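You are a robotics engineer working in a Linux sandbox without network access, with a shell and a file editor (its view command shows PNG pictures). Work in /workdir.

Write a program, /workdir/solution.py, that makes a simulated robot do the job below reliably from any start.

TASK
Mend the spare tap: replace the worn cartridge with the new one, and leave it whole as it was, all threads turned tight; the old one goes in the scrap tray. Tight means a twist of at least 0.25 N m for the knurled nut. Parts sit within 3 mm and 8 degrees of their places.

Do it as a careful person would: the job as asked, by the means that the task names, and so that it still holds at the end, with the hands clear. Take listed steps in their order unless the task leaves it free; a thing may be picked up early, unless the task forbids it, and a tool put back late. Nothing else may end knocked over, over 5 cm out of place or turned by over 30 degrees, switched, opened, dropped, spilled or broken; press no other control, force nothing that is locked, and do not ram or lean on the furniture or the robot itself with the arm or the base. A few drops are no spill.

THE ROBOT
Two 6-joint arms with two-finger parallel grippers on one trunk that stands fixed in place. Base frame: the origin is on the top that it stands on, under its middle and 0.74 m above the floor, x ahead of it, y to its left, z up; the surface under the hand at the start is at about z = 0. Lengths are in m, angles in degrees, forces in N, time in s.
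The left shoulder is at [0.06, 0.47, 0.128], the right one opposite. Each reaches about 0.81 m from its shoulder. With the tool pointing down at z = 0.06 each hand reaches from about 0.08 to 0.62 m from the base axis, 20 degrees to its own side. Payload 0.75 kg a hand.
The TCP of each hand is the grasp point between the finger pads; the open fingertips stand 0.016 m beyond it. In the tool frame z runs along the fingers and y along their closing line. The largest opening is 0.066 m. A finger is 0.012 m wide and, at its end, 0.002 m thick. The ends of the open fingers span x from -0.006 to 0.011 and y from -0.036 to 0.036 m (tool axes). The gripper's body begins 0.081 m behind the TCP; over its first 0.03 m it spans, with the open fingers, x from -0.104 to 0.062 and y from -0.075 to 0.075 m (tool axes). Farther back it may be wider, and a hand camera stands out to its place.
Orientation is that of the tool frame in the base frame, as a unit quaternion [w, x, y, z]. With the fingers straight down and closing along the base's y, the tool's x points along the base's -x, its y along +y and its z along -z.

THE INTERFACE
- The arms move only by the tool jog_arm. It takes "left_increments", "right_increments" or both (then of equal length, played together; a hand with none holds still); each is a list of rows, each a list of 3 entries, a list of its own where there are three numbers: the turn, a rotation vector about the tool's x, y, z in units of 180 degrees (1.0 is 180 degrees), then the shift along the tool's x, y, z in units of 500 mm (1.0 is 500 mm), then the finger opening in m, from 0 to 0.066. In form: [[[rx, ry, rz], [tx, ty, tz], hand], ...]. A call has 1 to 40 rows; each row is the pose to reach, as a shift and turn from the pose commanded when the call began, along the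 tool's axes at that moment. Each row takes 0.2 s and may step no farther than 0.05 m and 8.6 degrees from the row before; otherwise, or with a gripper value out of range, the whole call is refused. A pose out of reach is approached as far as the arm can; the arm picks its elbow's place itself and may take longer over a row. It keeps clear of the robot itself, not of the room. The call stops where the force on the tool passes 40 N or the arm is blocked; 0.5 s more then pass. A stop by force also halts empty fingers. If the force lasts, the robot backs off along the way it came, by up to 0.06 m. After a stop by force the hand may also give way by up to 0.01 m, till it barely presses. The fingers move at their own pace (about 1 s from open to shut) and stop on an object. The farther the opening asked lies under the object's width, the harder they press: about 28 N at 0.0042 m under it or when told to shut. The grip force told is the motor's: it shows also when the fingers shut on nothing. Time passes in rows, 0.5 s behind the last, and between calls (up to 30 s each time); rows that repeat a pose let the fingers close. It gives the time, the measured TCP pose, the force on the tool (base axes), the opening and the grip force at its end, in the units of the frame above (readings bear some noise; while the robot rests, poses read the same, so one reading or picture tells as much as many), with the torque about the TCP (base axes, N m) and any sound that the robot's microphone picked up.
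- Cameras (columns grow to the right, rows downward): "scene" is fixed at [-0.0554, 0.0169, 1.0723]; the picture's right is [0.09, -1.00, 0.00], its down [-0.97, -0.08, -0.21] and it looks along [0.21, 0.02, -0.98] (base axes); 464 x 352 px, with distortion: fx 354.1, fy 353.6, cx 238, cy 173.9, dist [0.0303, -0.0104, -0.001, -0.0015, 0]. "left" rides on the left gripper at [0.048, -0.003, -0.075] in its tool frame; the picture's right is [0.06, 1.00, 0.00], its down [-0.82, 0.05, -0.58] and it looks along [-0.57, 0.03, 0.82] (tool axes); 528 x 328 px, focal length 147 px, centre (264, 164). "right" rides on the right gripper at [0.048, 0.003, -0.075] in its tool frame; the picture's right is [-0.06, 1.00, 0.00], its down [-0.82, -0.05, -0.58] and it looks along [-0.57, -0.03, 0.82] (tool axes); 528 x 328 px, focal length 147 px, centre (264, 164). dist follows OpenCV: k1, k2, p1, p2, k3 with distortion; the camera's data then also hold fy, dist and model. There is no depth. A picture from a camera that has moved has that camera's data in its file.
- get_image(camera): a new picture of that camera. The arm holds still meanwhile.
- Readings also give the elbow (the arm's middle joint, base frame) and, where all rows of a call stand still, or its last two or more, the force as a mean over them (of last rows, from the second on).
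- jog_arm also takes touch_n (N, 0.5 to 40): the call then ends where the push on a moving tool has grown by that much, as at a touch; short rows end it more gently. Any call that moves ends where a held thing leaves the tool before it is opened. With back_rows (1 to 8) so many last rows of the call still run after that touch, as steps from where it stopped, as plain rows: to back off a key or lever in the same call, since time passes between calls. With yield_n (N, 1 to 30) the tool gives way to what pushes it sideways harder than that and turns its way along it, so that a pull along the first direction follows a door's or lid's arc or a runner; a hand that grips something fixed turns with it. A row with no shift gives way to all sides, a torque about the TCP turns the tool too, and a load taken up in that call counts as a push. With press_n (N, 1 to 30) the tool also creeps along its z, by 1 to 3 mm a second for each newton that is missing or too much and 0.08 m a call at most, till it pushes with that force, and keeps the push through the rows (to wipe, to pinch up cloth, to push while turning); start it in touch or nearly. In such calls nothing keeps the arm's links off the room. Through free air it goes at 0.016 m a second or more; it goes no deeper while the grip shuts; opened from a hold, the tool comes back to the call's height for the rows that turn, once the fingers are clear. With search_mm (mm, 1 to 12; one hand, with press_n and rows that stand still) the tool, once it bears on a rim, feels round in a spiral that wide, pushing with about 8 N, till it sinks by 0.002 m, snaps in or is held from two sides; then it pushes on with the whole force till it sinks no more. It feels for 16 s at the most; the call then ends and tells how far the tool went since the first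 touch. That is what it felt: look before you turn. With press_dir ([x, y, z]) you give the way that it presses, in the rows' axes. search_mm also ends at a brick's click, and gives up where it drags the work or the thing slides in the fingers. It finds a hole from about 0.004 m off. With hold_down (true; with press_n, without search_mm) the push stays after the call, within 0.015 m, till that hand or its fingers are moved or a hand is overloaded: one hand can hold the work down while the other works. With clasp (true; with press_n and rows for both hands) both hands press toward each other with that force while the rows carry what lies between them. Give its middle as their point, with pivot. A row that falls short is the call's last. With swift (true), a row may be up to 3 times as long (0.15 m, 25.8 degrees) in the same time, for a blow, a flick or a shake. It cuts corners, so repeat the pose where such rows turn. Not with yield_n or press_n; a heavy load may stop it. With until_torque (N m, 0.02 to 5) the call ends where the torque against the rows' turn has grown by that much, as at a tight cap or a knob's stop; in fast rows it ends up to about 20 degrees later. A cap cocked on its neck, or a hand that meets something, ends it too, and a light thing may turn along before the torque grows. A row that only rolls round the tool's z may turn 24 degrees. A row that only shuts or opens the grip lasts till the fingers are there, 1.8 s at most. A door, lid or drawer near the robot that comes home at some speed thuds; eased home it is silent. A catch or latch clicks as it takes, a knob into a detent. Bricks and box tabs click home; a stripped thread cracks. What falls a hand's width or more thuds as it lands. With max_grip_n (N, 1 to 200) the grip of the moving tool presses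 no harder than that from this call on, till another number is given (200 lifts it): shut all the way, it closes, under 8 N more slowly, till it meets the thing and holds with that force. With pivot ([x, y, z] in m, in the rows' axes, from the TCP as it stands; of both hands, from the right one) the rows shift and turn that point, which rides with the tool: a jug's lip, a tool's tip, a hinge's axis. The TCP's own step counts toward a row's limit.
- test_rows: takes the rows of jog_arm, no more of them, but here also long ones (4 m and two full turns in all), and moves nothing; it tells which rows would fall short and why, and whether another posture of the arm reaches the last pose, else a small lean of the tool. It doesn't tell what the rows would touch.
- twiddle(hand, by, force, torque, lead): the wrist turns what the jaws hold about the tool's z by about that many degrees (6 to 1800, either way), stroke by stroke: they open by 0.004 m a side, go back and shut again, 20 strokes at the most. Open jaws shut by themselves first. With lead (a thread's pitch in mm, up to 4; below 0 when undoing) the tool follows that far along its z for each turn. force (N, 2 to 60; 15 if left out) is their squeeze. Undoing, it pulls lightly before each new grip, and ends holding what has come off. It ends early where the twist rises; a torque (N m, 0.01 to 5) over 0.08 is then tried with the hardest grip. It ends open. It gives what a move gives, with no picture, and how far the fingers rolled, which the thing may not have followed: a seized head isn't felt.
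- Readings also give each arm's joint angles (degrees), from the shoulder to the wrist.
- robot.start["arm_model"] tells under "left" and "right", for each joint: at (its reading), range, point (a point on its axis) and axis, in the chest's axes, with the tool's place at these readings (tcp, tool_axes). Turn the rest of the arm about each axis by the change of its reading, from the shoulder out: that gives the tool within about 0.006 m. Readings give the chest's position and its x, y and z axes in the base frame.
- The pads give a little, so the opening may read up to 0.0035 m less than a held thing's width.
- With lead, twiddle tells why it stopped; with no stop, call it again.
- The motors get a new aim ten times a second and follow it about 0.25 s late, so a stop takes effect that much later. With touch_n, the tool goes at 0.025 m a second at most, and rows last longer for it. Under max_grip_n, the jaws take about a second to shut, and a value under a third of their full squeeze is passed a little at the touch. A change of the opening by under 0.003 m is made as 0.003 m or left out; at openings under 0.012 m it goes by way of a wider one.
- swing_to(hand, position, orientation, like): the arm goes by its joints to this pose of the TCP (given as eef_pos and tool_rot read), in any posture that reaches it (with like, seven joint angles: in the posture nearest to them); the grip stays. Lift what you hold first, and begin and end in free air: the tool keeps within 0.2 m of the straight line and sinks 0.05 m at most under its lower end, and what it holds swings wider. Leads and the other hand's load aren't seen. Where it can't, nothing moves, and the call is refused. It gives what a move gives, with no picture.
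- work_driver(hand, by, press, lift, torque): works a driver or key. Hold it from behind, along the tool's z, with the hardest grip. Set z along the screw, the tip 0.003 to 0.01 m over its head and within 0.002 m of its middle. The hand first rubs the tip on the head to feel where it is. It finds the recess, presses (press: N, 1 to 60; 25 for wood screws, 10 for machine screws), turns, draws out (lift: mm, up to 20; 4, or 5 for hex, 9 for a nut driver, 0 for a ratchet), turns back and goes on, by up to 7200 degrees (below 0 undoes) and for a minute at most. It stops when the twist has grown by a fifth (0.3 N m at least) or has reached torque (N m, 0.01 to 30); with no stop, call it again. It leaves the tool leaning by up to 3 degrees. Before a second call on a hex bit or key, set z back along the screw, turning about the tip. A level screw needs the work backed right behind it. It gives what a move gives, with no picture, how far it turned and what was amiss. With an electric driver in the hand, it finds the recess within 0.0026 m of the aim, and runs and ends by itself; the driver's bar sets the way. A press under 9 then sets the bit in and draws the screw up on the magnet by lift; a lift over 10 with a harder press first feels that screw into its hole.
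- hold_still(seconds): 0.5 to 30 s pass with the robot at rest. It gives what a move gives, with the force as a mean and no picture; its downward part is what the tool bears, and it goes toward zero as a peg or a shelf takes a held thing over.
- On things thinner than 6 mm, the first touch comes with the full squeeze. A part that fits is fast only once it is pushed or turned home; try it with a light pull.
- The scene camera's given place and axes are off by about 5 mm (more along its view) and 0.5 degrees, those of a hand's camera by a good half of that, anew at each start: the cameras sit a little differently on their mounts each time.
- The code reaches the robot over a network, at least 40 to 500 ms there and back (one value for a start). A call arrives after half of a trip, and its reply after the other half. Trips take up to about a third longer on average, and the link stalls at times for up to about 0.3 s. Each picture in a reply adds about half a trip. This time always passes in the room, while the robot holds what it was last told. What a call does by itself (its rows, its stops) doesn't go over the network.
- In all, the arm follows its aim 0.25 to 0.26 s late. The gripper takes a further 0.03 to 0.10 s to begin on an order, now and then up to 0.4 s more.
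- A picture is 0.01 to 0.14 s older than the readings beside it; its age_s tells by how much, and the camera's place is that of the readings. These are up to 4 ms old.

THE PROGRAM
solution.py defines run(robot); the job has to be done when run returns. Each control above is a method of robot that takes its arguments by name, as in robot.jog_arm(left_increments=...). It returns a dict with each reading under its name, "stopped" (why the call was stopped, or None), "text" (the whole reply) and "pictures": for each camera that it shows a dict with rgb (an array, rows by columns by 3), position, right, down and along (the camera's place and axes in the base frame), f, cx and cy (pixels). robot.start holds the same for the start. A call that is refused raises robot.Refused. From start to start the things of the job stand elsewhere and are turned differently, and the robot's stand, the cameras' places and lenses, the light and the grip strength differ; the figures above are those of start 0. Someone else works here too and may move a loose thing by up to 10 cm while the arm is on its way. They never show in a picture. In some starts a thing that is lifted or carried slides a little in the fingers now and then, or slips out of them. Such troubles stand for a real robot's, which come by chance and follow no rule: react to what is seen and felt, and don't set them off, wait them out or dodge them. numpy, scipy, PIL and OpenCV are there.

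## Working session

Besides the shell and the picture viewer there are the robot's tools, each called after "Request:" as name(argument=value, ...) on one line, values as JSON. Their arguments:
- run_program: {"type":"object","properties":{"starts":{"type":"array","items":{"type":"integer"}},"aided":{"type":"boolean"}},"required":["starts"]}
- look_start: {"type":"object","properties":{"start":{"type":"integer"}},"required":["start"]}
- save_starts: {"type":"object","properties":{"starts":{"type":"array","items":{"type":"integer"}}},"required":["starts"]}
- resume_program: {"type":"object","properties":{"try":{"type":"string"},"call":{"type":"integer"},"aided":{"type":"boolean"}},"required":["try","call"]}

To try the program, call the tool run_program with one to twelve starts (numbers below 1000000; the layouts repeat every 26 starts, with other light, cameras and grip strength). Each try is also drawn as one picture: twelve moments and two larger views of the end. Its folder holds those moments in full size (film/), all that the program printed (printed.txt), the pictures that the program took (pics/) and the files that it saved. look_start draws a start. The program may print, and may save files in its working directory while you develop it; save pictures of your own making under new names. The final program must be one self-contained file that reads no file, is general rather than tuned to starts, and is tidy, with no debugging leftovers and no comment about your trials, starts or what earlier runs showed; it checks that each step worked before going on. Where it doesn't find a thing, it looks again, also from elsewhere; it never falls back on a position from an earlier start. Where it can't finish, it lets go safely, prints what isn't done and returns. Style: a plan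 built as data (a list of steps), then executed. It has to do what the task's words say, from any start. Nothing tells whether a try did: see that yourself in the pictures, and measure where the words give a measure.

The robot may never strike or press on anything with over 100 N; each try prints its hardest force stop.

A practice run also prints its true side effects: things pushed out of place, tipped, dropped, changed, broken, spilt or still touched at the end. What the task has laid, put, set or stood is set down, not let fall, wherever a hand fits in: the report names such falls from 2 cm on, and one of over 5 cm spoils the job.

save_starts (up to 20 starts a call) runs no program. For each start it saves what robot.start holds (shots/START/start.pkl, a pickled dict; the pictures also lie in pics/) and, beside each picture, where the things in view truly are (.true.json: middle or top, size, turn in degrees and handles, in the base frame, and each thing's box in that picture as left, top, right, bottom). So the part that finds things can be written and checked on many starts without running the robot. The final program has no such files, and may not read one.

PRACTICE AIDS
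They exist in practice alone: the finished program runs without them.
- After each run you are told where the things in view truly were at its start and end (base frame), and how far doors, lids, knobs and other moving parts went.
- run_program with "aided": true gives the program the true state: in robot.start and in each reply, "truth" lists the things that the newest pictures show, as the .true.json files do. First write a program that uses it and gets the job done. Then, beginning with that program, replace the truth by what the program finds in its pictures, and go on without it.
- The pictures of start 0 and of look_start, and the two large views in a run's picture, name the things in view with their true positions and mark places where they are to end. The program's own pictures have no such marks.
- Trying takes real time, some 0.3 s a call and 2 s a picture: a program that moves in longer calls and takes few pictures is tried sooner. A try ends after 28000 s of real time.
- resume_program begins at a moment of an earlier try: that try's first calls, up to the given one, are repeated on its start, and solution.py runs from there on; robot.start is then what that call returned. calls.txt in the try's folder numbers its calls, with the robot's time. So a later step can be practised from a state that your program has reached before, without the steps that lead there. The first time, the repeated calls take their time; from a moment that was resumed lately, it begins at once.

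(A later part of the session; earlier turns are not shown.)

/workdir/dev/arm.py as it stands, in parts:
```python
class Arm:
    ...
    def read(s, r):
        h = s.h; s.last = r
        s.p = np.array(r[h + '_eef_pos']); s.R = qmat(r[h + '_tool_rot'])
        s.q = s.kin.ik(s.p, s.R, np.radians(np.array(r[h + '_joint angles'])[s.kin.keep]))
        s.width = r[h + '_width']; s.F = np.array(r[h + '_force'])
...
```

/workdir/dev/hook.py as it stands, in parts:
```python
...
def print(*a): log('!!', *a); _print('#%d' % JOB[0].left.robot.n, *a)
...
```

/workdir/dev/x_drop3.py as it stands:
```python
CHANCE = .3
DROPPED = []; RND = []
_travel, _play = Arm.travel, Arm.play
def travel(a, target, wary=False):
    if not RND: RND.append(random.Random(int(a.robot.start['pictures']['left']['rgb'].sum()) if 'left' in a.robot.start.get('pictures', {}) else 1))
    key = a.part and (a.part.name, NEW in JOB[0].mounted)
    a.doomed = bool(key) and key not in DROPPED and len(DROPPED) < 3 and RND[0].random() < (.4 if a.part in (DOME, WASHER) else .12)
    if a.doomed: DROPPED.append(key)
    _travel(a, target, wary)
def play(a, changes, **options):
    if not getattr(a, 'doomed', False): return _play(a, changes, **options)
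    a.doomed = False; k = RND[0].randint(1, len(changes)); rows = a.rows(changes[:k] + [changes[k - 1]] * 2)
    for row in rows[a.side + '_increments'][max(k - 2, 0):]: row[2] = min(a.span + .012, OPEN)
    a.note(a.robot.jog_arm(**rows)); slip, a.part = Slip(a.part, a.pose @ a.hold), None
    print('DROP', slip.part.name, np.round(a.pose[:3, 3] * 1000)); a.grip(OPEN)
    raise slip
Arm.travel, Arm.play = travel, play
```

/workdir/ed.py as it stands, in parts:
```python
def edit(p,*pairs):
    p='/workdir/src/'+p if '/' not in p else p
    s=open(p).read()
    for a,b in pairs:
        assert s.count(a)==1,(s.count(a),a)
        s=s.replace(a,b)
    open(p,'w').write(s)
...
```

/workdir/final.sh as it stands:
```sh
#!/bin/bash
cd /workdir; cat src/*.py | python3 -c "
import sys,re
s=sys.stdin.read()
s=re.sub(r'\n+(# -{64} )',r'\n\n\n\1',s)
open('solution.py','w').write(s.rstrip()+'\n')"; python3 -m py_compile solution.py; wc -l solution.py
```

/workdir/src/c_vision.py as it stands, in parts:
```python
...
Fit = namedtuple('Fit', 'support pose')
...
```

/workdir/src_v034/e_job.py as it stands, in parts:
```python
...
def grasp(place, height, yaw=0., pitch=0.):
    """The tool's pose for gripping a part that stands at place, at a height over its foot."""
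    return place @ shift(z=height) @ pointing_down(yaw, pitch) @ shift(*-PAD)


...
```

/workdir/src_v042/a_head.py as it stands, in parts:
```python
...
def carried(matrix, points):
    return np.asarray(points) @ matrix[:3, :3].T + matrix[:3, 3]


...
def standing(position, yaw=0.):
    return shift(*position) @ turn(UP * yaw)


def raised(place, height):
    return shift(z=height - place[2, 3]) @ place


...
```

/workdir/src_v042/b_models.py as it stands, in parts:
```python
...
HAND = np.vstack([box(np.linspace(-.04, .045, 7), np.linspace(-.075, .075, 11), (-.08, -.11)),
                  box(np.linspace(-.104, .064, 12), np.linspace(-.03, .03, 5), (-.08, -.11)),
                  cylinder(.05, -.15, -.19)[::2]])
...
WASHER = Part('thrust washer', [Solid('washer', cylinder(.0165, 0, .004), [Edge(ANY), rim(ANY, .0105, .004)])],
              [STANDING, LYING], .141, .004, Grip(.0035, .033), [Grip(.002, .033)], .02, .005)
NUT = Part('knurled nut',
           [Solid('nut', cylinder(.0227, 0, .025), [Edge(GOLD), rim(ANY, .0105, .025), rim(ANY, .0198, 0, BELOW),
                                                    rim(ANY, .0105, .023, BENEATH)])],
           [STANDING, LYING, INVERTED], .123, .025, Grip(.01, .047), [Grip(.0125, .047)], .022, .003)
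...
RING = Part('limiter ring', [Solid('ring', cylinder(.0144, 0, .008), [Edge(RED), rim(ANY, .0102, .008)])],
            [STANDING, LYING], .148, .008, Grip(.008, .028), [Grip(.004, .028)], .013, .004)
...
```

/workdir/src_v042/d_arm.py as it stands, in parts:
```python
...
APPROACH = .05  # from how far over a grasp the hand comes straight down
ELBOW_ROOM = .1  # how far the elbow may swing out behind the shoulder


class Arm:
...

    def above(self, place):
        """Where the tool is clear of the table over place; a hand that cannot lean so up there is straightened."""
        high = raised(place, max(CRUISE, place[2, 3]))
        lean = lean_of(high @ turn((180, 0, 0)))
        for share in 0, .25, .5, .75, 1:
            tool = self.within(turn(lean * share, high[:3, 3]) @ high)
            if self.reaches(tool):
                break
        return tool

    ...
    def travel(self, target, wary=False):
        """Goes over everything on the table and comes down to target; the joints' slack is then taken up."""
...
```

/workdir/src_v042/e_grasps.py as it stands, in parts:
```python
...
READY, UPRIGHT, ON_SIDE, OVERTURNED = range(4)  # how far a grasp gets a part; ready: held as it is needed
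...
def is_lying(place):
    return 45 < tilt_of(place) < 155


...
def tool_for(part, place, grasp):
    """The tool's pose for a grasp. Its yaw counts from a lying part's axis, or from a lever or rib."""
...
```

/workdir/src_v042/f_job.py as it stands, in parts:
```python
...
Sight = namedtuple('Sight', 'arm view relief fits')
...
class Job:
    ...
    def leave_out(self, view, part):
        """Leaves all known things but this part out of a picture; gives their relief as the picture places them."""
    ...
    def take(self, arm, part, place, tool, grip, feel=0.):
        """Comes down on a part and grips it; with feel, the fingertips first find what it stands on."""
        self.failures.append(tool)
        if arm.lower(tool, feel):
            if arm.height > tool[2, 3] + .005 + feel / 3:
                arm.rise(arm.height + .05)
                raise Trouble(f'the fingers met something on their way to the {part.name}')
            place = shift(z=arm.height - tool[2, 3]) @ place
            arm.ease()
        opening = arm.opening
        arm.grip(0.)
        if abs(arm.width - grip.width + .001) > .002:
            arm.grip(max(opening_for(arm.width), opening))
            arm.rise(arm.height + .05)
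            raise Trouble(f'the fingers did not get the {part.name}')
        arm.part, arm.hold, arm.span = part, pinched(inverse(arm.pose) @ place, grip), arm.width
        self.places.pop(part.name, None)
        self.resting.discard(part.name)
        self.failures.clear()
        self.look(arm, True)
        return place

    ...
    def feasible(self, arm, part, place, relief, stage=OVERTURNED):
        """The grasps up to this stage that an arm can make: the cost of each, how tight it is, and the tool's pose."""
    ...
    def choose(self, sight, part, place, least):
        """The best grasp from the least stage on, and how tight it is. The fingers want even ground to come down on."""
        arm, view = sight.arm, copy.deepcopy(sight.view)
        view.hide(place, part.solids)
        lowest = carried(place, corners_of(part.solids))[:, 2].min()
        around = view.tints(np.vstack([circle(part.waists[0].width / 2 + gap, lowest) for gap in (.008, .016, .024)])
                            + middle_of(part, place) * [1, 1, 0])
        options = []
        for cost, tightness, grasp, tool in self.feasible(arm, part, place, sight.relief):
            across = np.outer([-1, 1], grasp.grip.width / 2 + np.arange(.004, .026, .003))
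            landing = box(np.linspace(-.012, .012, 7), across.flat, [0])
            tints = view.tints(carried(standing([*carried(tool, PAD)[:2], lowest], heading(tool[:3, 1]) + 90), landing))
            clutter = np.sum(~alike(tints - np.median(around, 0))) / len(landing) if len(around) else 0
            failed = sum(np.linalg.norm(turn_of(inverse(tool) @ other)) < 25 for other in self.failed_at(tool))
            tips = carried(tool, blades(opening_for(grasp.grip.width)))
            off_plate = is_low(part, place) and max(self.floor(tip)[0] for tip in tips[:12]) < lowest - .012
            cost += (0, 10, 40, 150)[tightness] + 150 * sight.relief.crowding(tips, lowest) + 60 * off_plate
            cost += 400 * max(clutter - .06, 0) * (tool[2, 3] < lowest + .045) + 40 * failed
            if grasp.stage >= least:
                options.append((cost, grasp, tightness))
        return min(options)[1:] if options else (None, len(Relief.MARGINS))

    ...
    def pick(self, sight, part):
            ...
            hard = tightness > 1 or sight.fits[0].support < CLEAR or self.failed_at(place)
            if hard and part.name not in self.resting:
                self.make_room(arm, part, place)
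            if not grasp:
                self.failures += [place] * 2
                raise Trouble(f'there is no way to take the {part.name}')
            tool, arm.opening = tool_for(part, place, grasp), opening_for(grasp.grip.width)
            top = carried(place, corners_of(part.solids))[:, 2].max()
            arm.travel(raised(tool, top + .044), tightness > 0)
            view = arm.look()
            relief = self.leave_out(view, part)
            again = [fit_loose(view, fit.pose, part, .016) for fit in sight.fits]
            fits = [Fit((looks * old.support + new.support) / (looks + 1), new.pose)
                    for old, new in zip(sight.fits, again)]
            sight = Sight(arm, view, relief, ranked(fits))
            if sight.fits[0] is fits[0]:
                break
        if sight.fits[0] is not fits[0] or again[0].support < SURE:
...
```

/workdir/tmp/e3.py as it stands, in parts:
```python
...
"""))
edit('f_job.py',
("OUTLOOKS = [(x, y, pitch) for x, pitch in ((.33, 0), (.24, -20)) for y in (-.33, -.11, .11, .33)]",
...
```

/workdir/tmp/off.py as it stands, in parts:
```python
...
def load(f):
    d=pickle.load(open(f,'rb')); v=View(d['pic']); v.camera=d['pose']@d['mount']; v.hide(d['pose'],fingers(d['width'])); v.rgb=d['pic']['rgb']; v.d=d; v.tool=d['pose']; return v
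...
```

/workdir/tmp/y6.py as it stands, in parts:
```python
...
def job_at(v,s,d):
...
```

```bash
cd /workdir && sed -n 325,371p src/c_vision.py; cat tmp/jb.py | head -40
```

```text
def fit_part(view, place, part, tilt=3.):
    """Fits a part that is about at place."""
    spread = .003, .003, .002, tilt, tilt, 5
    support, place = view.fit(place, ribless(part), spread, middle_of(part, place), evenly=True)
    if part.name == NUT.name and tilt_of(place) < 45:  # its top is even, its hollow side is not
        face = np.array([circle(radius, NUT.height) for radius in np.arange(.014, .0201, .001)])
        light = view.sample(view.project(place, face)[0])[..., 3]
        support -= np.clip(np.median(np.ptp(light, axis=0)) / light.mean() - .06, 0, .1) * 2
    if part is WASHER:  # it is grey, and seldom stays on its edge
        tints = view.sample(view.project(place, circle(.0135, WASHER.height / 2))[0])[:, :3]
        support *= min(.5 + np.mean((abs(tints) < GREYISH).all(1)), 1) - .15 * is_lying(place)
    return Fit(support + streaks(view, place, part), place)


def fit_loose(view, guess, part, reach):
    """Fits a part that rests as guessed, but may be off by reach and by some millimetres in height."""
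    starts = [view.slide(along_sight(view, guess, rise), ribless(part), reach) for rise in np.arange(-.006, .007, .003)]
    return best(fit_part(view, place, part, 1.5) for _, place in ranked(starts)[:4])


def greyness(view, place):
    """The share of a washer's face at place that shows an even grey."""
    face = np.vstack([circle(radius, WASHER.height) for radius in (.0122, .0148)])
    planes = view.sample(view.project(place, face)[0])
    return np.mean((abs(planes[:, :3]) < GREYISH).all(1) & (abs(planes[:, 3] / np.median(planes[:, 3]) - 1) < .15))


def fit_hanging(view, seat, part):
    """Fits a part that has fallen on to the tap. The washer's edges are faint there, so its face counts too."""
    def fitted(start, tilt):
        support, place = fit_part(view, start, part, tilt)
        return Fit(support + (.6 * greyness(view, place) - .33 if part is WASHER else 0), place)

    angles = (13, 31) if part is WASHER else (13, 27) if part in (RING, DOME) else (13,)
    tilts = [np.eye(4)] + [turn(carried(turn(UP * yaw), (angle, 0, 0)))
                           for yaw in range(0, 360, 30 if part is WASHER else 45) for angle in angles]
    rises = np.arange(0, .018 if part is WASHER else max(part.entry + .006, .175 - part.seat - part.height), .004)
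    poses = [seat @ shift(z=rise) @ tilt @ turn(UP * yaw)
             for rise in rises for tilt in tilts for yaw in range(0, 360 if part is HANDLE else 1, 90)]
    starts = ranked(view.slide(place, ribless(part), .007) for place in poses)[:6]
    if part is WASHER:
        starts += ranked(Fit(greyness(view, place), place) for place in poses)[:6]
    hanging, seated = best(fitted(place, 4) for _, place in starts), fitted(seat, 1)
    return Fit(hanging.support, seat) if seated.support > hanging.support - .1 and not part.keyed else hanging


exec(open('/workdir/tmp/data.py').read())
import re
def leaflet_truth(s):
    S=start_truth(s); L=[p for k,p in S.items() if 'leaflet' in k][0]
    y=(yaw_of(L)+90)%180-90
    return standing(L[:3,3],y)@shift(-.0965)
class Rob:
    Refused=KeyError
    def __init__(s,n): s.start=pickle.load(open('/workdir/shots/%d/start.pkl'%(n%26),'rb'))
def mkjob(d):
    s=int(d.split('start')[1]); job=Job(Rob(s)); log=open(d+'/log.txt').read()
    m=re.search(r'== step (\d+) at call (\d+): look for room[^\n]*\n(.*?)(== step|> see_tap)',log,re.S)
    ns=[int(x) for x in re.findall(r'#(\d+) look',m.group(3))][:2]
    for n in ns:
        v=load(d+'/v%03d.pkl'%n); job.tap=v.d['state']['tap']; job.main=getattr(job,v.d['state']['main'])
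        v.hide(job.tap,tap_model(job.mounted)); job.bare|=v.wood()
    job.leaflet=leaflet_truth(s); job.s=s
    return job
def dirs():
    seen={}
    for d in sorted(glob.glob('/workdir/runs/03[034]_*')): seen[int(d.split('start')[1])%26]=d
    return [seen[k] for k in sorted(seen)]
def job_at(v,s):
    job=Job(Rob(s)); d=v.d['state']; N=dict(PARTS,loose=LOOSE_NUT)
    for k in 'tap leaflet places axes failures'.split(): setattr(job,k,d[k])
    job.mounted=[N[n] for n in d['mounted']]; job.main=getattr(job,d['main'])
    job.bare=np.unpackbits(d['bare'])[:TABLE[...,0].size].reshape(TABLE.shape[:2]).astype(bool); return job
```

```bash
cd /workdir && export OMP_NUM_THREADS=1 OPENBLAS_NUM_THREADS=1 && cat > tmp/e1.py <<'E'
from ed import *
edit('f_job.py',
("""            arm.travel(raised(tool, top + .044), tightness > 0)
""","""            self.failures.append(tool)
            arm.travel(raised(tool, top + .044), tightness > 0)
            self.failures.pop()
"""),
("""            if grasp.stage >= least:
""","""            cost += 2000 * max(SHOULDER_ROOM - arm.shoulder_gap(tool), 0)
            if grasp.stage >= least:
"""))
edit('d_arm.py',
("""ELBOW_ROOM = .1  # how far the elbow may swing out behind the shoulder
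""","""ELBOW_ROOM = .1  # how far the elbow may swing out behind the shoulder
SHOULDER_ROOM = .135  # how far a low hand has to keep from it
"""),
("""    def above(self, place):
""","""    def shoulder_gap(self, place):
        \"\"\"The level distance from the shoulder to the hand's body.\"\"\"
        return np.linalg.norm((carried(place, HAND) - self.shoulder)[:, :2], axis=1).min()

    def above(self, place):
"""))
edit('c_vision.py',
("""    if part is WASHER:  # it is grey, and seldom stays on its edge
""","""    if part is RING and is_lying(place):  # it seldom stays on its edge
        support *= .9
    if part is WASHER:  # it is grey, and stays on its edge still less
"""))
E
python3 -c "exec(open('tmp/e1.py').read())" && ./build.sh - 99 dev/x_drop3.py && cat > tmp/z8.py <<'E'
__name__='lib'; exec(open('/workdir/tmp/y6.py').read())
for d,n,side,p in (('042_start159',286,'right',(.1793,-.4112,.002)),('042_start159',286,'right',(.1946,-.376,.002)),('042_start159',286,'right',(.22,-.40,.002))):
    d='/workdir/runs/'+d+'/'; v=load(d+'v%03d.pkl'%n); job=job_at(v,int(d.split('start')[1][:-1]),d); arm=getattr(job,side)
    relief=job.leave_out(v,NUT); place=standing(p)
    s=Sight(arm,v,relief,[Fit(.7,place)])
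    for k in range(4):
        g,t=job.choose(s,NUT,place,READY); tool=tool_for(NUT,place,g); print(g,t,'gap %.3f'%arm.shoulder_gap(tool)); job.failures.append(tool)
    print(sorted({(round(arm.shoulder_gap(o[3]),3),o[2].yaw,o[2].pitch) for o in job.feasible(arm,NUT,place,relief)})[::-1][:8])
E
python3 tmp/z8.py
```

```text
Grasp(stage=1, yaw=60, pitch=-35, grip=Grip(height=0.0125, width=0.047)) 1 gap 0.120
Grasp(stage=1, yaw=30, pitch=-35, grip=Grip(height=0.0125, width=0.047)) 1 gap 0.134
Grasp(stage=1, yaw=60, pitch=-35, grip=Grip(height=0.0125, width=0.047)) 1 gap 0.120
Grasp(stage=1, yaw=30, pitch=-35, grip=Grip(height=0.0125, width=0.047)) 1 gap 0.134
[(np.float64(0.134), 30, -35), (np.float64(0.127), 45, -35), (np.float64(0.12), 60, -35), (np.float64(0.106), 30, -20), (np.float64(0.103), 15, -20), (np.float64(0.099), 45, -20), (np.float64(0.096), 0, -20), (np.float64(0.094), 60, -20)]
Grasp(stage=0, yaw=30, pitch=0, grip=Grip(height=0.01, width=0.047)) 0 gap 0.102
Grasp(stage=0, yaw=60, pitch=0, grip=Grip(height=0.01, width=0.047)) 0 gap 0.096
Grasp(stage=1, yaw=15, pitch=-35, grip=Grip(height=0.0125, width=0.047)) 0 gap 0.157
Grasp(stage=0, yaw=120, pitch=0, grip=Grip(height=0.01, width=0.047)) 0 gap 0.089
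[(np.float64(0.164), 30, -35), (np.float64(0.157), 15, -35), (np.float64(0.15), 0, -35), (np.float64(0.136), 30, -20), (np.float64(0.134), 45, -20), (np.float64(0.13), 15, -20), (np.float64(0.128), 60, -20), (np.float64(0.125), 0, -20)]
Grasp(stage=0, yaw=30, pitch=0, grip=Grip(height=0.01, width=0.047)) 0 gap 0.112
Grasp(stage=0, yaw=0, pitch=0, grip=Grip(height=0.01, width=0.047)) 0 gap 0.106
Grasp(stage=0, yaw=60, pitch=0, grip=Grip(height=0.01, width=0.047)) 0 gap 0.102
Grasp(stage=1, yaw=30, pitch=-35, grip=Grip(height=0.0125, width=0.047)) 0 gap 0.174
[(np.float64(0.174), 30, -35), (np.float64(0.173), 15, -35), (np.float64(0.167), 45, -35), (np.float64(0.166), 0, -35), (np.float64(0.159), 60, -35), (np.float64(0.146), 30, -20), (np.float64(0.145), 15, -20), (np.float64(0.14), 75, -35)]
```

```bash
cd /workdir && export OMP_NUM_THREADS=1 OPENBLAS_NUM_THREADS=1 && python3 tmp/z7.py && ./final.sh && awk 'length>120' src/*.py && cp -r src src_v043 && cp solution.py solution_043.py && grep -n "truth\|log(\|open(" solution.py
```

```text
0.87 [ 234.82    9.66  161.08] 29.635005181834007 -142.53653829840542 [243.84  16.97  -1.14] 0.7724189758300781
0.85 [ 235.01    9.64  161.27] 29.99363595791326 -143.20524757659467 [243.84  16.97  -1.14] 0.6770021915435791
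0.3 0.3 0.5 0.3 0.3 0.3 0.4 0.5 0.5 0.5 0.7 0.4 [ 315.00 -157.00  122.00] pitch 9.923125453217428e-15 yaw 0.0
[ 346.00 -204.00  122.00] pitch 9.923125453217428e-15 yaw 0.0
[ 347.96 -190.00  114.76] pitch 20.00000000000001 yaw 0.0
[  57.56 -136.13   93.93] pitch 40.00000000000001 yaw -269.5819934607881
1815 solution.py
```

Request:
run_program(starts=[160,161,162,163,164,165,166,167,168,169,170,171])

```text
start 160: the program ran to its end; ended at 1802 s after 1282 calls; force stops 0; side effects: none; picture: runs/043_start160/film.png
truly, at the start (base frame, m): spare tap middle [0.209, -0.002, 0.067], turned -54.0 degrees; new cartridge middle [0.14, 0.179, 0.041], turned -84.0 degrees; mixer handle middle [0.208, -0.003, 0.177], turned -54.0 degrees; dome cover middle [0.233, 0.016, 0.139], turned -54.0 degrees; scrap tray top [0.122, -0.23, 0.004], turned -83.0 degrees; leaflet middle [0.456, -0.025, 0.133], turned -87.0 degrees; parts tray middle [0.179, 0.244, 0.006], turned -84.0 degrees; scrap tray middle [0.122, -0.23, 0.013], turned -83.0 degrees
truly, at the end (base frame, m): spare tap middle [0.202, 0.001, 0.067], turned -58.0 degrees; new cartridge middle [0.227, 0.016, 0.144], turned -58.0 degrees; thrust washer middle [0.306, 0.355, 0.049], turned -85.0 degrees; limiter ring middle [0.42, 0.293, 0.004], turned -93.0 degrees; mixer handle middle [0.324, 0.288, 0.012], turned -93.0 degrees; knurled nut middle [0.395, 0.359, 0.013], turned -68.0 degrees; dome cover middle [0.312, 0.354, 0.024], turned -94.0 degrees; worn cartridge middle [0.116, -0.23, 0.041], turned -51.0 degrees; scrap tray top [0.122, -0.23, 0.004], turned -83.0 degrees; napkin middle [0.373, -0.533, 0.027], its own corners [[0.411, -0.531, 0.006], [0.45, -0.594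, 0.025], [0.287, -0.662, 0.007], [0.294, -0.414, 0.044]], 36% lying open; linen basket middle [0.37, -0.555, 0.033], turned -90.0 degrees; parts tray middle [0.182, 0.224, 0.006], turned -80.0 degrees; scrap tray middle [0.122, -0.23, 0.013], turned -83.0 degrees; leaflet middle [0.456, -0.025, 0.133], turned -87.0 degrees
put on the thrust washer: the thrust washer has left the fingers
put on the thrust washer: the fingers did not get the thrust washer
put on the thrust washer: the thrust washer is not as it seemed
put on the thrust washer: there is no way to take the thrust washer
put on the thrust washer: the fingers met something on their way to the thrust washer
put on the thrust washer: the thrust washer is not as it seemed
put on the thrust washer: the thrust washer is not to be seen
put on the thrust washer: the thrust washer is not as it seemed
put on the thrust washer: the fingers did not get the thrust washer
put on the thrust washer: the left arm did not get to where it was sent
put on the thrust washer: the thrust washer is not as it seemed
put on the thrust washer: the thrust washer is not as it seemed
Not done: put on the thrust washer; put on the knurled nut; turn the knurled nut tight; put on the limiter ring; put on the dome cover; push the dome cover home; put on the mixer handle

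start 161: the program ran to its end; ended at 1169 s after 819 calls; force stops 0; side effects: none; picture: runs/043_start161/film.png
truly, at the start (base frame, m): spare tap middle [0.201, 0.019, 0.067], turned -80.0 degrees; new cartridge middle [0.105, 0.187, 0.041], turned -99.0 degrees; mixer handle middle [0.2, 0.019, 0.177], turned -80.0 degrees; dome cover middle [0.23, 0.025, 0.139], turned -80.0 degrees; scrap tray top [0.123, -0.229, 0.004], turned -100.0 degrees; leaflet middle [0.429, 0.024, 0.133], turned -93.0 degrees; scrap tray middle [0.123, -0.229, 0.013], turned -100.0 degrees; parts tray middle [0.16, 0.239, 0.006], turned -99.0 degrees
truly, at the end (base frame, m): spare tap middle [0.204, 0.021, 0.067], turned -77.0 degrees; mixer handle middle [0.203, 0.02, 0.177], turned -76.0 degrees; dome cover middle [0.232, 0.028, 0.139], turned -122.0 degrees; worn cartridge middle [0.117, -0.218, 0.041], turned -72.0 degrees; scrap tray top [0.123, -0.229, 0.004], turned -100.0 degrees; napkin middle [0.373, -0.533, 0.027], its own corners [[0.411, -0.531, 0.006], [0.45, -0.594, 0.025], [0.287, -0.662, 0.007], [0.294, -0.414, 0.044]], 36% lying open; linen basket middle [0.37, -0.555, 0.033], turned -90.0 degrees; parts tray middle [0.16, 0.239, 0.006], turned -99.0 degrees; scrap tray middle [0.123, -0.229, 0.013], turned -100.0 degrees; leaflet middle [0.429, 0.024, 0.133], turned -93.0 degrees
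The tap is mended.

start 162: the program ran to its end; ended at 1419 s after 981 calls; force stops 0; side effects: none; picture: runs/043_start162/film.png
truly, at the start (base frame, m): spare tap middle [0.163, 0.001, 0.067], turned -92.0 degrees; new cartridge middle [0.117, 0.164, 0.041], turned -97.0 degrees; mixer handle middle [0.162, 0.001, 0.177], turned -92.0 degrees; dome cover middle [0.193, 0.0, 0.139], turned -92.0 degrees; scrap tray top [0.179, -0.201, 0.004], turned -83.0 degrees; leaflet middle [0.456, 0.024, 0.133], turned -96.0 degrees; scrap tray middle [0.179, -0.201, 0.013], turned -83.0 degrees; parts tray middle [0.17, 0.218, 0.006], turned -97.0 degrees; napkin middle [0.372, -0.533, 0.027], its own corners [[0.411, -0.531, 0.006], [0.45, -0.594, 0.025], [0.287, -0.662, 0.007], [0.294, -0.414, 0.044]], 36% lying open
truly, at the end (base frame, m): spare tap middle [0.166, 0.0, 0.067], turned -96.0 degrees; new cartridge middle [0.194, -0.002, 0.144], turned -97.0 degrees; mixer handle middle [0.165, 0.001, 0.177], turned -97.0 degrees; dome cover middle [0.195, -0.003, 0.139], turned -50.0 degrees; worn cartridge middle [0.178, -0.199, 0.041], turned -101.0 degrees; scrap tray top [0.179, -0.201, 0.004], turned -83.0 degrees; napkin middle [0.372, -0.533, 0.027], its own corners [[0.411, -0.531, 0.006], [0.45, -0.594, 0.025], [0.287, -0.662, 0.007], [0.294, -0.414, 0.044]], 36% lying open; linen basket middle [0.37, -0.555, 0.033], turned -90.0 degrees; parts tray middle [0.17, 0.218, 0.006], turned -97.0 degrees; scrap tray middle [0.179, -0.201, 0.013], turned -83.0 degrees; leaflet middle [0.456, 0.024, 0.133], turned -96.0 degrees
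take off the knurled nut: the knurled nut has left the fingers
put on the thrust washer: the fingers did not get the thrust washer
The tap is mended.

start 163: the program ran to its end; ended at 967 s after 881 calls; force stops 0; side effects: none; picture: runs/043_start163/film.png
truly, at the start (base frame, m): spare tap middle [0.207, -0.017, 0.067], turned -63.0 degrees; new cartridge middle [0.113, 0.173, 0.041], turned -71.0 degrees; mixer handle middle [0.206, -0.017, 0.177], turned -63.0 degrees; dome cover middle [0.233, -0.003, 0.139], turned -63.0 degrees; scrap tray top [0.126, -0.221, 0.004], turned -89.0 degrees; scrap tray middle [0.126, -0.221, 0.013], turned -89.0 degrees; leaflet middle [0.448, 0.003, 0.133], turned -89.0 degrees; parts tray middle [0.137, 0.245, 0.006], turned -71.0 degrees; napkin middle [0.373, -0.533, 0.027], its own corners [[0.411, -0.531, 0.006], [0.45, -0.594, 0.025], [0.287, -0.662, 0.007], [0.294, -0.414, 0.044]], 36% lying open
truly, at the end (base frame, m): spare tap middle [0.204, -0.02, 0.067], turned -60.0 degrees; new cartridge middle [0.228, -0.005, 0.144], turned -63.0 degrees; limiter ring middle [0.229, -0.005, 0.152], turned -47.0 degrees; mixer handle middle [0.201, -0.019, 0.177], turned -63.0 degrees; knurled nut middle [0.229, -0.005, 0.135], turned -55.0 degrees; dome cover middle [0.229, -0.005, 0.139], turned -60.0 degrees; worn cartridge middle [0.123, -0.236, 0.041], turned -61.0 degrees; scrap tray top [0.126, -0.221, 0.004], turned -89.0 degrees; napkin middle [0.373, -0.533, 0.027], its own corners [[0.411, -0.531, 0.006], [0.45, -0.594, 0.025], [0.287, -0.662, 0.007], [0.294, -0.414, 0.044]], 36% lying open; linen basket middle [0.37, -0.555, 0.033], turned -90.0 degrees; parts tray middle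 [0.137, 0.245, 0.006], turned -71.0 degrees; scrap tray middle [0.126, -0.221, 0.013], turned -89.0 degrees
put on the limiter ring: the limiter ring is not as it seemed
The tap is mended.

start 164: the program ran to its end; ended at 1028 s after 841 calls; force stops 0; side effects: none; picture: runs/043_start164/film.png
truly, at the start (base frame, m): spare tap middle [0.176, 0.008, 0.067], turned -83.0 degrees; new cartridge middle [0.065, 0.188, 0.041], turned -108.0 degrees; mixer handle middle [0.175, 0.008, 0.177], turned -83.0 degrees; dome cover middle [0.206, 0.012, 0.139], turned -83.0 degrees; scrap tray top [0.156, -0.191, 0.004], turned -97.0 degrees; leaflet middle [0.437, 0.022, 0.133], turned -92.0 degrees; scrap tray middle [0.156, -0.191, 0.013], turned -97.0 degrees; parts tray middle [0.128, 0.231, 0.006], turned -108.0 degrees
truly, at the end (base frame, m): spare tap middle [0.176, 0.008, 0.067], turned -83.0 degrees; mixer handle middle [0.175, 0.009, 0.177], turned -84.0 degrees; dome cover middle [0.206, 0.012, 0.139], turned -82.0 degrees; worn cartridge middle [0.152, -0.199, 0.041], turned -86.0 degrees; scrap tray top [0.156, -0.191, 0.004], turned -97.0 degrees; napkin middle [0.372, -0.533, 0.027], its own corners [[0.411, -0.531, 0.006], [0.45, -0.594, 0.025], [0.287, -0.662, 0.007], [0.294, -0.414, 0.044]], 36% lying open; linen basket middle [0.37, -0.555, 0.033], turned -90.0 degrees; parts tray middle [0.128, 0.231, 0.006], turned -108.0 degrees; scrap tray middle [0.156, -0.191, 0.013], turned -97.0 degrees; leaflet middle [0.437, 0.022, 0.133], turned -92.0 degrees
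The tap is mended.

start 165: the program ran to its end; ended at 954 s after 835 calls; force stops 0; side effects: none; picture: runs/043_start165/film.png
truly, at the start (base frame, m): spare tap middle [0.199, -0.035, 0.067], turned -100.0 degrees; new cartridge middle [0.158, 0.152, 0.041], turned -65.0 degrees; mixer handle middle [0.198, -0.034, 0.177], turned -100.0 degrees; dome cover middle [0.228, -0.04, 0.139], turned -100.0 degrees; scrap tray top [0.171, -0.236, 0.004], turned -73.0 degrees; scrap tray middle [0.171, -0.236, 0.013], turned -73.0 degrees; leaflet middle [0.45, -0.004, 0.133], turned -87.0 degrees; napkin middle [0.372, -0.533, 0.027], its own corners [[0.411, -0.531, 0.006], [0.45, -0.594, 0.025], [0.287, -0.662, 0.007], [0.294, -0.414, 0.044]], 36% lying open; linen basket middle [0.37, -0.555, 0.033], turned -90.0 degrees; parts tray middle [0.175, 0.226, 0.006], turned -65.0 degrees
truly, at the end (base frame, m): spare tap middle [0.199, -0.035, 0.067], turned -100.0 degrees; new cartridge middle [0.227, -0.039, 0.144], turned -102.0 degrees; thrust washer middle [0.228, -0.039, 0.143], turned -100.0 degrees; mixer handle middle [0.198, -0.033, 0.177], turned -102.0 degrees; dome cover middle [0.229, -0.04, 0.139], turned 56.0 degrees; worn cartridge middle [0.169, -0.229, 0.041], turned -101.0 degrees; scrap tray top [0.171, -0.236, 0.004], turned -73.0 degrees; napkin middle [0.372, -0.533, 0.027], its own corners [[0.411, -0.531, 0.006], [0.45, -0.594, 0.025], [0.287, -0.662, 0.007], [0.294, -0.414, 0.044]], 36% lying open; linen basket middle [0.37, -0.555, 0.033], turned -90.0 degrees; scrap tray middle [0.171, -0.236, 0.013], turned -73.0 degrees; parts tray middle [0.175, 0.226, 0.006], turned -65.0 degrees
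take off the dome cover: the dome cover has left the fingers
The tap is mended.

start 166: the program ran to its end; ended at 2159 s after 1473 calls; force stops 0; side effects: none; picture: runs/043_start166/film.png
truly, at the start (base frame, m): spare tap middle [0.211, -0.009, 0.067], turned -113.0 degrees; new cartridge middle [0.071, 0.21, 0.041], turned -115.0 degrees; mixer handle middle [0.21, -0.008, 0.177], turned -113.0 degrees; dome cover middle [0.238, -0.02, 0.139], turned -113.0 degrees; scrap tray top [0.156, -0.22, 0.004], turned -105.0 degrees; leaflet middle [0.45, 0.011, 0.133], turned -88.0 degrees; scrap tray middle [0.156, -0.22, 0.013], turned -105.0 degrees; parts tray middle [0.138, 0.245, 0.006], turned -115.0 degrees; napkin middle [0.373, -0.533, 0.027], its own corners [[0.411, -0.531, 0.006], [0.45, -0.594, 0.025], [0.287, -0.662, 0.007], [0.294, -0.414, 0.044]], 36% lying open
truly, at the end (base frame, m): spare tap middle [0.211, -0.009, 0.067], turned -114.0 degrees; mixer handle middle [0.21, -0.007, 0.177], turned -116.0 degrees; dome cover middle [0.238, -0.021, 0.139], turned -67.0 degrees; worn cartridge middle [0.16, -0.22, 0.041], turned -121.0 degrees; scrap tray top [0.156, -0.22, 0.004], turned -105.0 degrees; napkin middle [0.37, -0.543, 0.027], its own corners [[0.411, -0.544, 0.006], [0.451, -0.605, 0.025], [0.287, -0.68, 0.006], [0.287, -0.443, 0.022]], 36% lying open; linen basket middle [0.37, -0.569, 0.033], turned -89.0 degrees; parts tray middle [0.138, 0.245, 0.006], turned -115.0 degrees; scrap tray middle [0.156, -0.22, 0.013], turned -105.0 degrees
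take off the limiter ring: the limiter ring has left the fingers
take off the limiter ring: the limiter ring was hemmed in
take off the limiter ring: the dome cover does not come to rest where it should
take off the thrust washer: the thrust washer does not come to rest where it should
put on the knurled nut: the knurled nut is not as it seemed
put on the knurled nut: the mixer handle does not come to rest where it should
put on the knurled nut: the knurled nut does not come to rest where it should
put on the knurled nut: the knurled nut does not come to rest where it should
The tap is mended.

start 167: the program ran to its end; ended at 1438 s after 958 calls; force stops 0; side effects: none; picture: runs/043_start167/film.png
truly, at the start (base frame, m): spare tap middle [0.155, -0.048, 0.067], turned -92.0 degrees; new cartridge middle [0.062, 0.189, 0.041], turned -115.0 degrees; mixer handle middle [0.154, -0.048, 0.177], turned -92.0 degrees; dome cover middle [0.184, -0.049, 0.139], turned -92.0 degrees; scrap tray top [0.135, -0.235, 0.004], turned -63.0 degrees; scrap tray middle [0.135, -0.235, 0.013], turned -63.0 degrees; napkin middle [0.373, -0.533, 0.027], its own corners [[0.411, -0.531, 0.006], [0.45, -0.594, 0.025], [0.287, -0.662, 0.007], [0.294, -0.414, 0.044]], 36% lying open; linen basket middle [0.37, -0.555, 0.033], turned -90.0 degrees; leaflet middle [0.433, 0.019, 0.133], turned -101.0 degrees
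truly, at the end (base frame, m): spare tap middle [0.155, -0.048, 0.067], turned -92.0 degrees; mixer handle middle [0.153, -0.047, 0.177], turned -92.0 degrees; dome cover middle [0.184, -0.049, 0.139], turned -62.0 degrees; worn cartridge middle [0.134, -0.238, 0.041], turned -99.0 degrees; scrap tray top [0.135, -0.235, 0.004], turned -63.0 degrees; napkin middle [0.37, -0.539, 0.026], its own corners [[0.411, -0.541, 0.006], [0.452, -0.601, 0.025], [0.288, -0.677, 0.006], [0.294, -0.442, 0.019]], 36% lying open; linen basket middle [0.37, -0.565, 0.033], turned -88.0 degrees; scrap tray middle [0.135, -0.235, 0.013], turned -63.0 degrees; parts tray middle [0.129, 0.224, 0.006], turned -115.0 degrees; leaflet middle [0.433, 0.019, 0.133], turned -101.0 degrees
put on the knurled nut: the knurled nut was hemmed in
The tap is mended.

start 168: the program ran to its end; ended at 341 s after 372 calls; force stops 0; side effects: none; picture: runs/043_start168/film.png
truly, at the start (base frame, m): spare tap middle [0.142, -0.124, 0.067], turned -92.0 degrees; new cartridge middle [0.094, 0.108, 0.041], turned -105.0 degrees; mixer handle middle [0.141, -0.124, 0.177], turned -92.0 degrees; dome cover middle [0.172, -0.126, 0.139], turned -92.0 degrees; scrap tray top [0.174, -0.319, 0.004], turned -100.0 degrees; scrap tray middle [0.174, -0.319, 0.013], turned -100.0 degrees; leaflet middle [0.457, -0.089, 0.133], turned -92.0 degrees; napkin middle [0.373, -0.633, 0.027], its own corners [[0.411, -0.631, 0.006], [0.45, -0.694, 0.025], [0.287, -0.762, 0.007], [0.294, -0.514, 0.044]], 36% lying open; linen basket middle [0.37, -0.655, 0.033], turned -90.0 degrees
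truly, at the end (base frame, m): spare tap middle [0.142, -0.125, 0.067], turned -92.0 degrees; new cartridge middle [0.094, 0.108, 0.041], turned -105.0 degrees; limiter ring middle [0.171, -0.126, 0.152], turned -91.0 degrees; mixer handle middle [0.259, -0.248, 0.012], turned -81.0 degrees; knurled nut middle [0.172, -0.126, 0.135], turned -92.0 degrees; dome cover middle [0.298, -0.098, 0.024], turned -86.0 degrees; worn cartridge middle [0.17, -0.126, 0.144], turned -92.0 degrees; scrap tray top [0.174, -0.319, 0.004], turned -100.0 degrees; scrap tray middle [0.174, -0.319, 0.013], turned -100.0 degrees; napkin middle [0.373, -0.633, 0.027], its own corners [[0.411, -0.631, 0.006], [0.45, -0.694, 0.025], [0.287, -0.762, 0.007], [0.294, -0.514, 0.044]], 36% lying open; linen basket middle [0.37, -0.655, 0.033], turned -90.0 degrees; parts tray middle [0.154, 0.154, 0.006], turned -105.0 degrees; leaflet middle [0.457, -0.089, 0.133], turned -92.0 degrees
take off the limiter ring: the fingers met something on their way to the limiter ring
take off the limiter ring: the fingers met something on their way to the limiter ring
take off the limiter ring: the fingers met something on their way to the limiter ring
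take off the limiter ring: the fingers met something on their way to the limiter ring
take off the limiter ring: the fingers met something on their way to the limiter ring
take off the limiter ring: the fingers met something on their way to the limiter ring
take off the limiter ring: the fingers met something on their way to the limiter ring
take off the limiter ring: the fingers met something on their way to the limiter ring
take off the limiter ring: the fingers met something on their way to the limiter ring
take off the limiter ring: the fingers met something on their way to the limiter ring
take off the limiter ring: the fingers met something on their way to the limiter ring
take off the limiter ring: the fingers met something on their way to the limiter ring
Not done: take off the limiter ring; undo the knurled nut; take off the knurled nut; take off the thrust washer; find the new cartridge; put the worn cartridge in the scrap tray; put in the new cartridge; put on the thrust washer; put on the knurled nut; turn the knurled nut tight; put on the limiter ring; put on the dome cover; push the dome cover home; put on the mixer handle

start 169: the program ran to its end; ended at 1423 s after 1084 calls; force stops 0; side effects: none; picture: runs/043_start169/film.png
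truly, at the start (base frame, m): spare tap middle [0.192, -0.05, 0.067], turned -88.0 degrees; new cartridge middle [0.066, 0.191, 0.041], turned -106.0 degrees; mixer handle middle [0.191, -0.05, 0.177], turned -88.0 degrees; dome cover middle [0.221, -0.049, 0.139], turned -88.0 degrees; scrap tray top [0.149, -0.225, 0.004], turned -79.0 degrees; scrap tray middle [0.149, -0.225, 0.013], turned -79.0 degrees; napkin middle [0.373, -0.533, 0.027], its own corners [[0.411, -0.531, 0.006], [0.45, -0.594, 0.025], [0.287, -0.662, 0.007], [0.294, -0.414, 0.044]], 36% lying open; leaflet middle [0.455, -0.019, 0.133], turned -85.0 degrees; linen basket middle [0.37, -0.555, 0.033], turned -90.0 degrees; parts tray middle [0.127, 0.236, 0.006], turned -106.0 degrees
truly, at the end (base frame, m): spare tap middle [0.192, -0.05, 0.067], turned -88.0 degrees; mixer handle middle [0.191, -0.049, 0.177], turned -89.0 degrees; dome cover middle [0.221, -0.049, 0.139], turned -89.0 degrees; worn cartridge middle [0.143, -0.227, 0.041], turned -89.0 degrees; scrap tray top [0.149, -0.225, 0.004], turned -79.0 degrees; napkin middle [0.373, -0.533, 0.027], its own corners [[0.411, -0.531, 0.006], [0.45, -0.594, 0.025], [0.287, -0.662, 0.007], [0.294, -0.414, 0.044]], 36% lying open; linen basket middle [0.37, -0.555, 0.033], turned -90.0 degrees; scrap tray middle [0.149, -0.225, 0.013], turned -79.0 degrees; parts tray middle [0.127, 0.236, 0.006], turned -106.0 degrees; leaflet middle [0.455, -0.019, 0.133], turned -85.0 degrees
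put on the mixer handle: the mixer handle is not as it seemed
The tap is mended.

start 170: the program ran to its end; ended at 1036 s after 807 calls; force stops 0; side effects: none; picture: runs/043_start170/film.png
truly, at the start (base frame, m): spare tap middle [0.2, -0.033, 0.067], turned -110.0 degrees; new cartridge middle [0.063, 0.205, 0.041], turned -125.0 degrees; mixer handle middle [0.199, -0.033, 0.177], turned -110.0 degrees; dome cover middle [0.228, -0.043, 0.139], turned -110.0 degrees; scrap tray top [0.126, -0.23, 0.004], turned -66.0 degrees; scrap tray middle [0.126, -0.23, 0.013], turned -66.0 degrees; leaflet middle [0.458, 0.021, 0.133], turned -93.0 degrees; parts tray middle [0.136, 0.228, 0.006], turned -125.0 degrees; napkin middle [0.373, -0.533, 0.027], its own corners [[0.411, -0.531, 0.006], [0.45, -0.594, 0.025], [0.287, -0.662, 0.007], [0.294, -0.414, 0.044]], 36% lying open
truly, at the end (base frame, m): spare tap middle [0.201, -0.034, 0.067], turned -110.0 degrees; new cartridge middle [0.227, -0.044, 0.144], turned -111.0 degrees; limiter ring middle [0.228, -0.045, 0.152], turned -95.0 degrees; mixer handle middle [0.199, -0.033, 0.177], turned -111.0 degrees; knurled nut middle [0.228, -0.044, 0.135], turned 10.0 degrees; dome cover middle [0.228, -0.044, 0.139], turned -110.0 degrees; worn cartridge middle [0.126, -0.229, 0.041], turned -105.0 degrees; scrap tray top [0.126, -0.23, 0.004], turned -66.0 degrees; napkin middle [0.373, -0.533, 0.027], its own corners [[0.411, -0.531, 0.006], [0.45, -0.594, 0.025], [0.287, -0.662, 0.007], [0.294, -0.414, 0.044]], 36% lying open; linen basket middle [0.37, -0.555, 0.033], turned -90.0 degrees; scrap tray middle [0.126, -0.23, 0.013], turned -66.0 degrees; parts tray middle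 [0.136, 0.228, 0.006], turned -125.0 degrees; leaflet middle [0.458, 0.021, 0.133], turned -93.0 degrees
The tap is mended.

start 171: the program ran to its end; ended at 1235 s after 902 calls; force stops 0; side effects: none; picture: runs/043_start171/film.png
truly, at the start (base frame, m): spare tap middle [0.186, -0.061, 0.067], turned -112.0 degrees; new cartridge middle [0.065, 0.152, 0.041], turned -104.0 degrees; mixer handle middle [0.185, -0.06, 0.177], turned -112.0 degrees; dome cover middle [0.214, -0.072, 0.139], turned -112.0 degrees; scrap tray top [0.174, -0.286, 0.004], turned -95.0 degrees; scrap tray middle [0.174, -0.286, 0.013], turned -95.0 degrees; leaflet middle [0.44, -0.06, 0.133], turned -95.0 degrees; napkin middle [0.373, -0.583, 0.027], its own corners [[0.411, -0.581, 0.006], [0.45, -0.644, 0.025], [0.287, -0.712, 0.007], [0.294, -0.464, 0.044]], 36% lying open; linen basket middle [0.37, -0.605, 0.033], turned -90.0 degrees
truly, at the end (base frame, m): spare tap middle [0.187, -0.061, 0.067], turned -112.0 degrees; new cartridge middle [0.213, -0.072, 0.144], turned -113.0 degrees; mixer handle middle [0.186, -0.06, 0.177], turned -113.0 degrees; dome cover middle [0.214, -0.072, 0.139], turned -111.0 degrees; worn cartridge middle [0.169, -0.288, 0.041], turned -122.0 degrees; scrap tray top [0.174, -0.286, 0.004], turned -95.0 degrees; scrap tray middle [0.174, -0.286, 0.013], turned -95.0 degrees; napkin middle [0.373, -0.583, 0.027], its own corners [[0.411, -0.581, 0.006], [0.45, -0.644, 0.025], [0.287, -0.712, 0.007], [0.295, -0.466, 0.044]], 36% lying open; linen basket middle [0.37, -0.605, 0.033], turned -90.0 degrees; parts tray middle [0.124, 0.199, 0.006], turned -104.0 degrees; leaflet middle [0.44, -0.06, 0.133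], turned -95.0 degrees
The tap is mended.
```

```bash
cd /workdir && ls runs/043_start168 runs/043_start168/pics | head -80; wc -l runs/043_start168/calls.txt; sed -n 150,215p runs/043_start168/calls.txt | cut -c1-260
```

```text
runs/043_start168:
calls.txt
film
film.png
pics
printed.txt
solution.py

runs/043_start168/pics:
000_left.json
000_left.png
000_right.json
000_right.png
000_scene.json
000_scene.png
006_right.json
006_right.png
009_right.json
009_right.png
013_right.json
013_right.png
020_left.json
020_left.png
023_left.json
023_left.png
027_left.json
027_left.png
030_left.json
030_left.png
034_left.json
034_left.png
037_left.json
037_left.png
041_left.json
041_left.png
044_left.json
044_left.png
048_left.json
048_left.png
054_right.json
054_right.png
057_right.json
057_right.png
061_right.json
061_right.png
064_right.json
064_right.png
068_right.json
068_right.png
071_right.json
071_right.png
075_right.json
075_right.png
079_right.json
079_right.png
082_right.json
082_right.png
086_right.json
086_right.png
089_right.json
089_right.png
104_right.json
104_right.png
114_right.json
114_right.png
138_right.json
138_right.png
156_right.json
156_right.png
168_right.json
168_right.png
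199_right.json
199_right.png
215_right.json
215_right.png
232_right.json
232_right.png
250_right.json
250_right.png
269_right.json
372 runs/043_start168/calls.txt
150 159.3 s jog_arm
151 160.1 s jog_arm
152 160.9 s jog_arm
153 161.7 s jog_arm
154 162.5 s jog_arm
155 163.3 s jog_arm
156 164.1 s jog_arm
157 164.9 s jog_arm
158 165.7 s jog_arm
159 166.5 s jog_arm
160 167.5 s jog_arm
161 168.3 s jog_arm
162 169.3 s jog_arm
163 170.1 s jog_arm
164 170.9 s jog_arm
165 171.7 s jog_arm
166 172.5 s jog_arm
167 173.3 s jog_arm
168 174.2 s jog_arm
169 175.4 s jog_arm
170 178.4 s jog_arm
171 179.2 s jog_arm
172 179.3 s get_image
173 180.3 s jog_arm
174 181.1 s jog_arm
175 181.9 s jog_arm
176 182.7 s jog_arm
177 183.5 s jog_arm
178 184.3 s jog_arm
179 185.1 s jog_arm
180 185.9 s jog_arm
181 186.8 s jog_arm
182 187.6 s jog_arm
183 188.3 s jog_arm
184 189.5 s jog_arm
185 190.3 s jog_arm
186 191.2 s jog_arm
187 191.2 s get_image
188 192.1 s jog_arm
189 192.9 s jog_arm
190 193.9 s jog_arm
191 194.7 s jog_arm
192 195.4 s jog_arm
193 196.2 s jog_arm
194 197.1 s jog_arm
195 198.1 s jog_arm
196 198.9 s jog_arm
197 199.7 s jog_arm
198 200.4 s jog_arm
199 201.3 s jog_arm
200 202.5 s jog_arm
201 203.6 s jog_arm
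202 204.3 s jog_arm
203 204.4 s get_image
204 205.3 s jog_arm
205 206.1 s jog_arm
206 206.9 s jog_arm
207 207.7 s jog_arm
208 208.5 s jog_arm
209 209.3 s jog_arm
210 210.1 s jog_arm
211 210.9 s jog_arm
212 211.7 s jog_arm
213 212.5 s jog_arm
214 213.3 s jog_arm
215 214.1 s jog_arm
```

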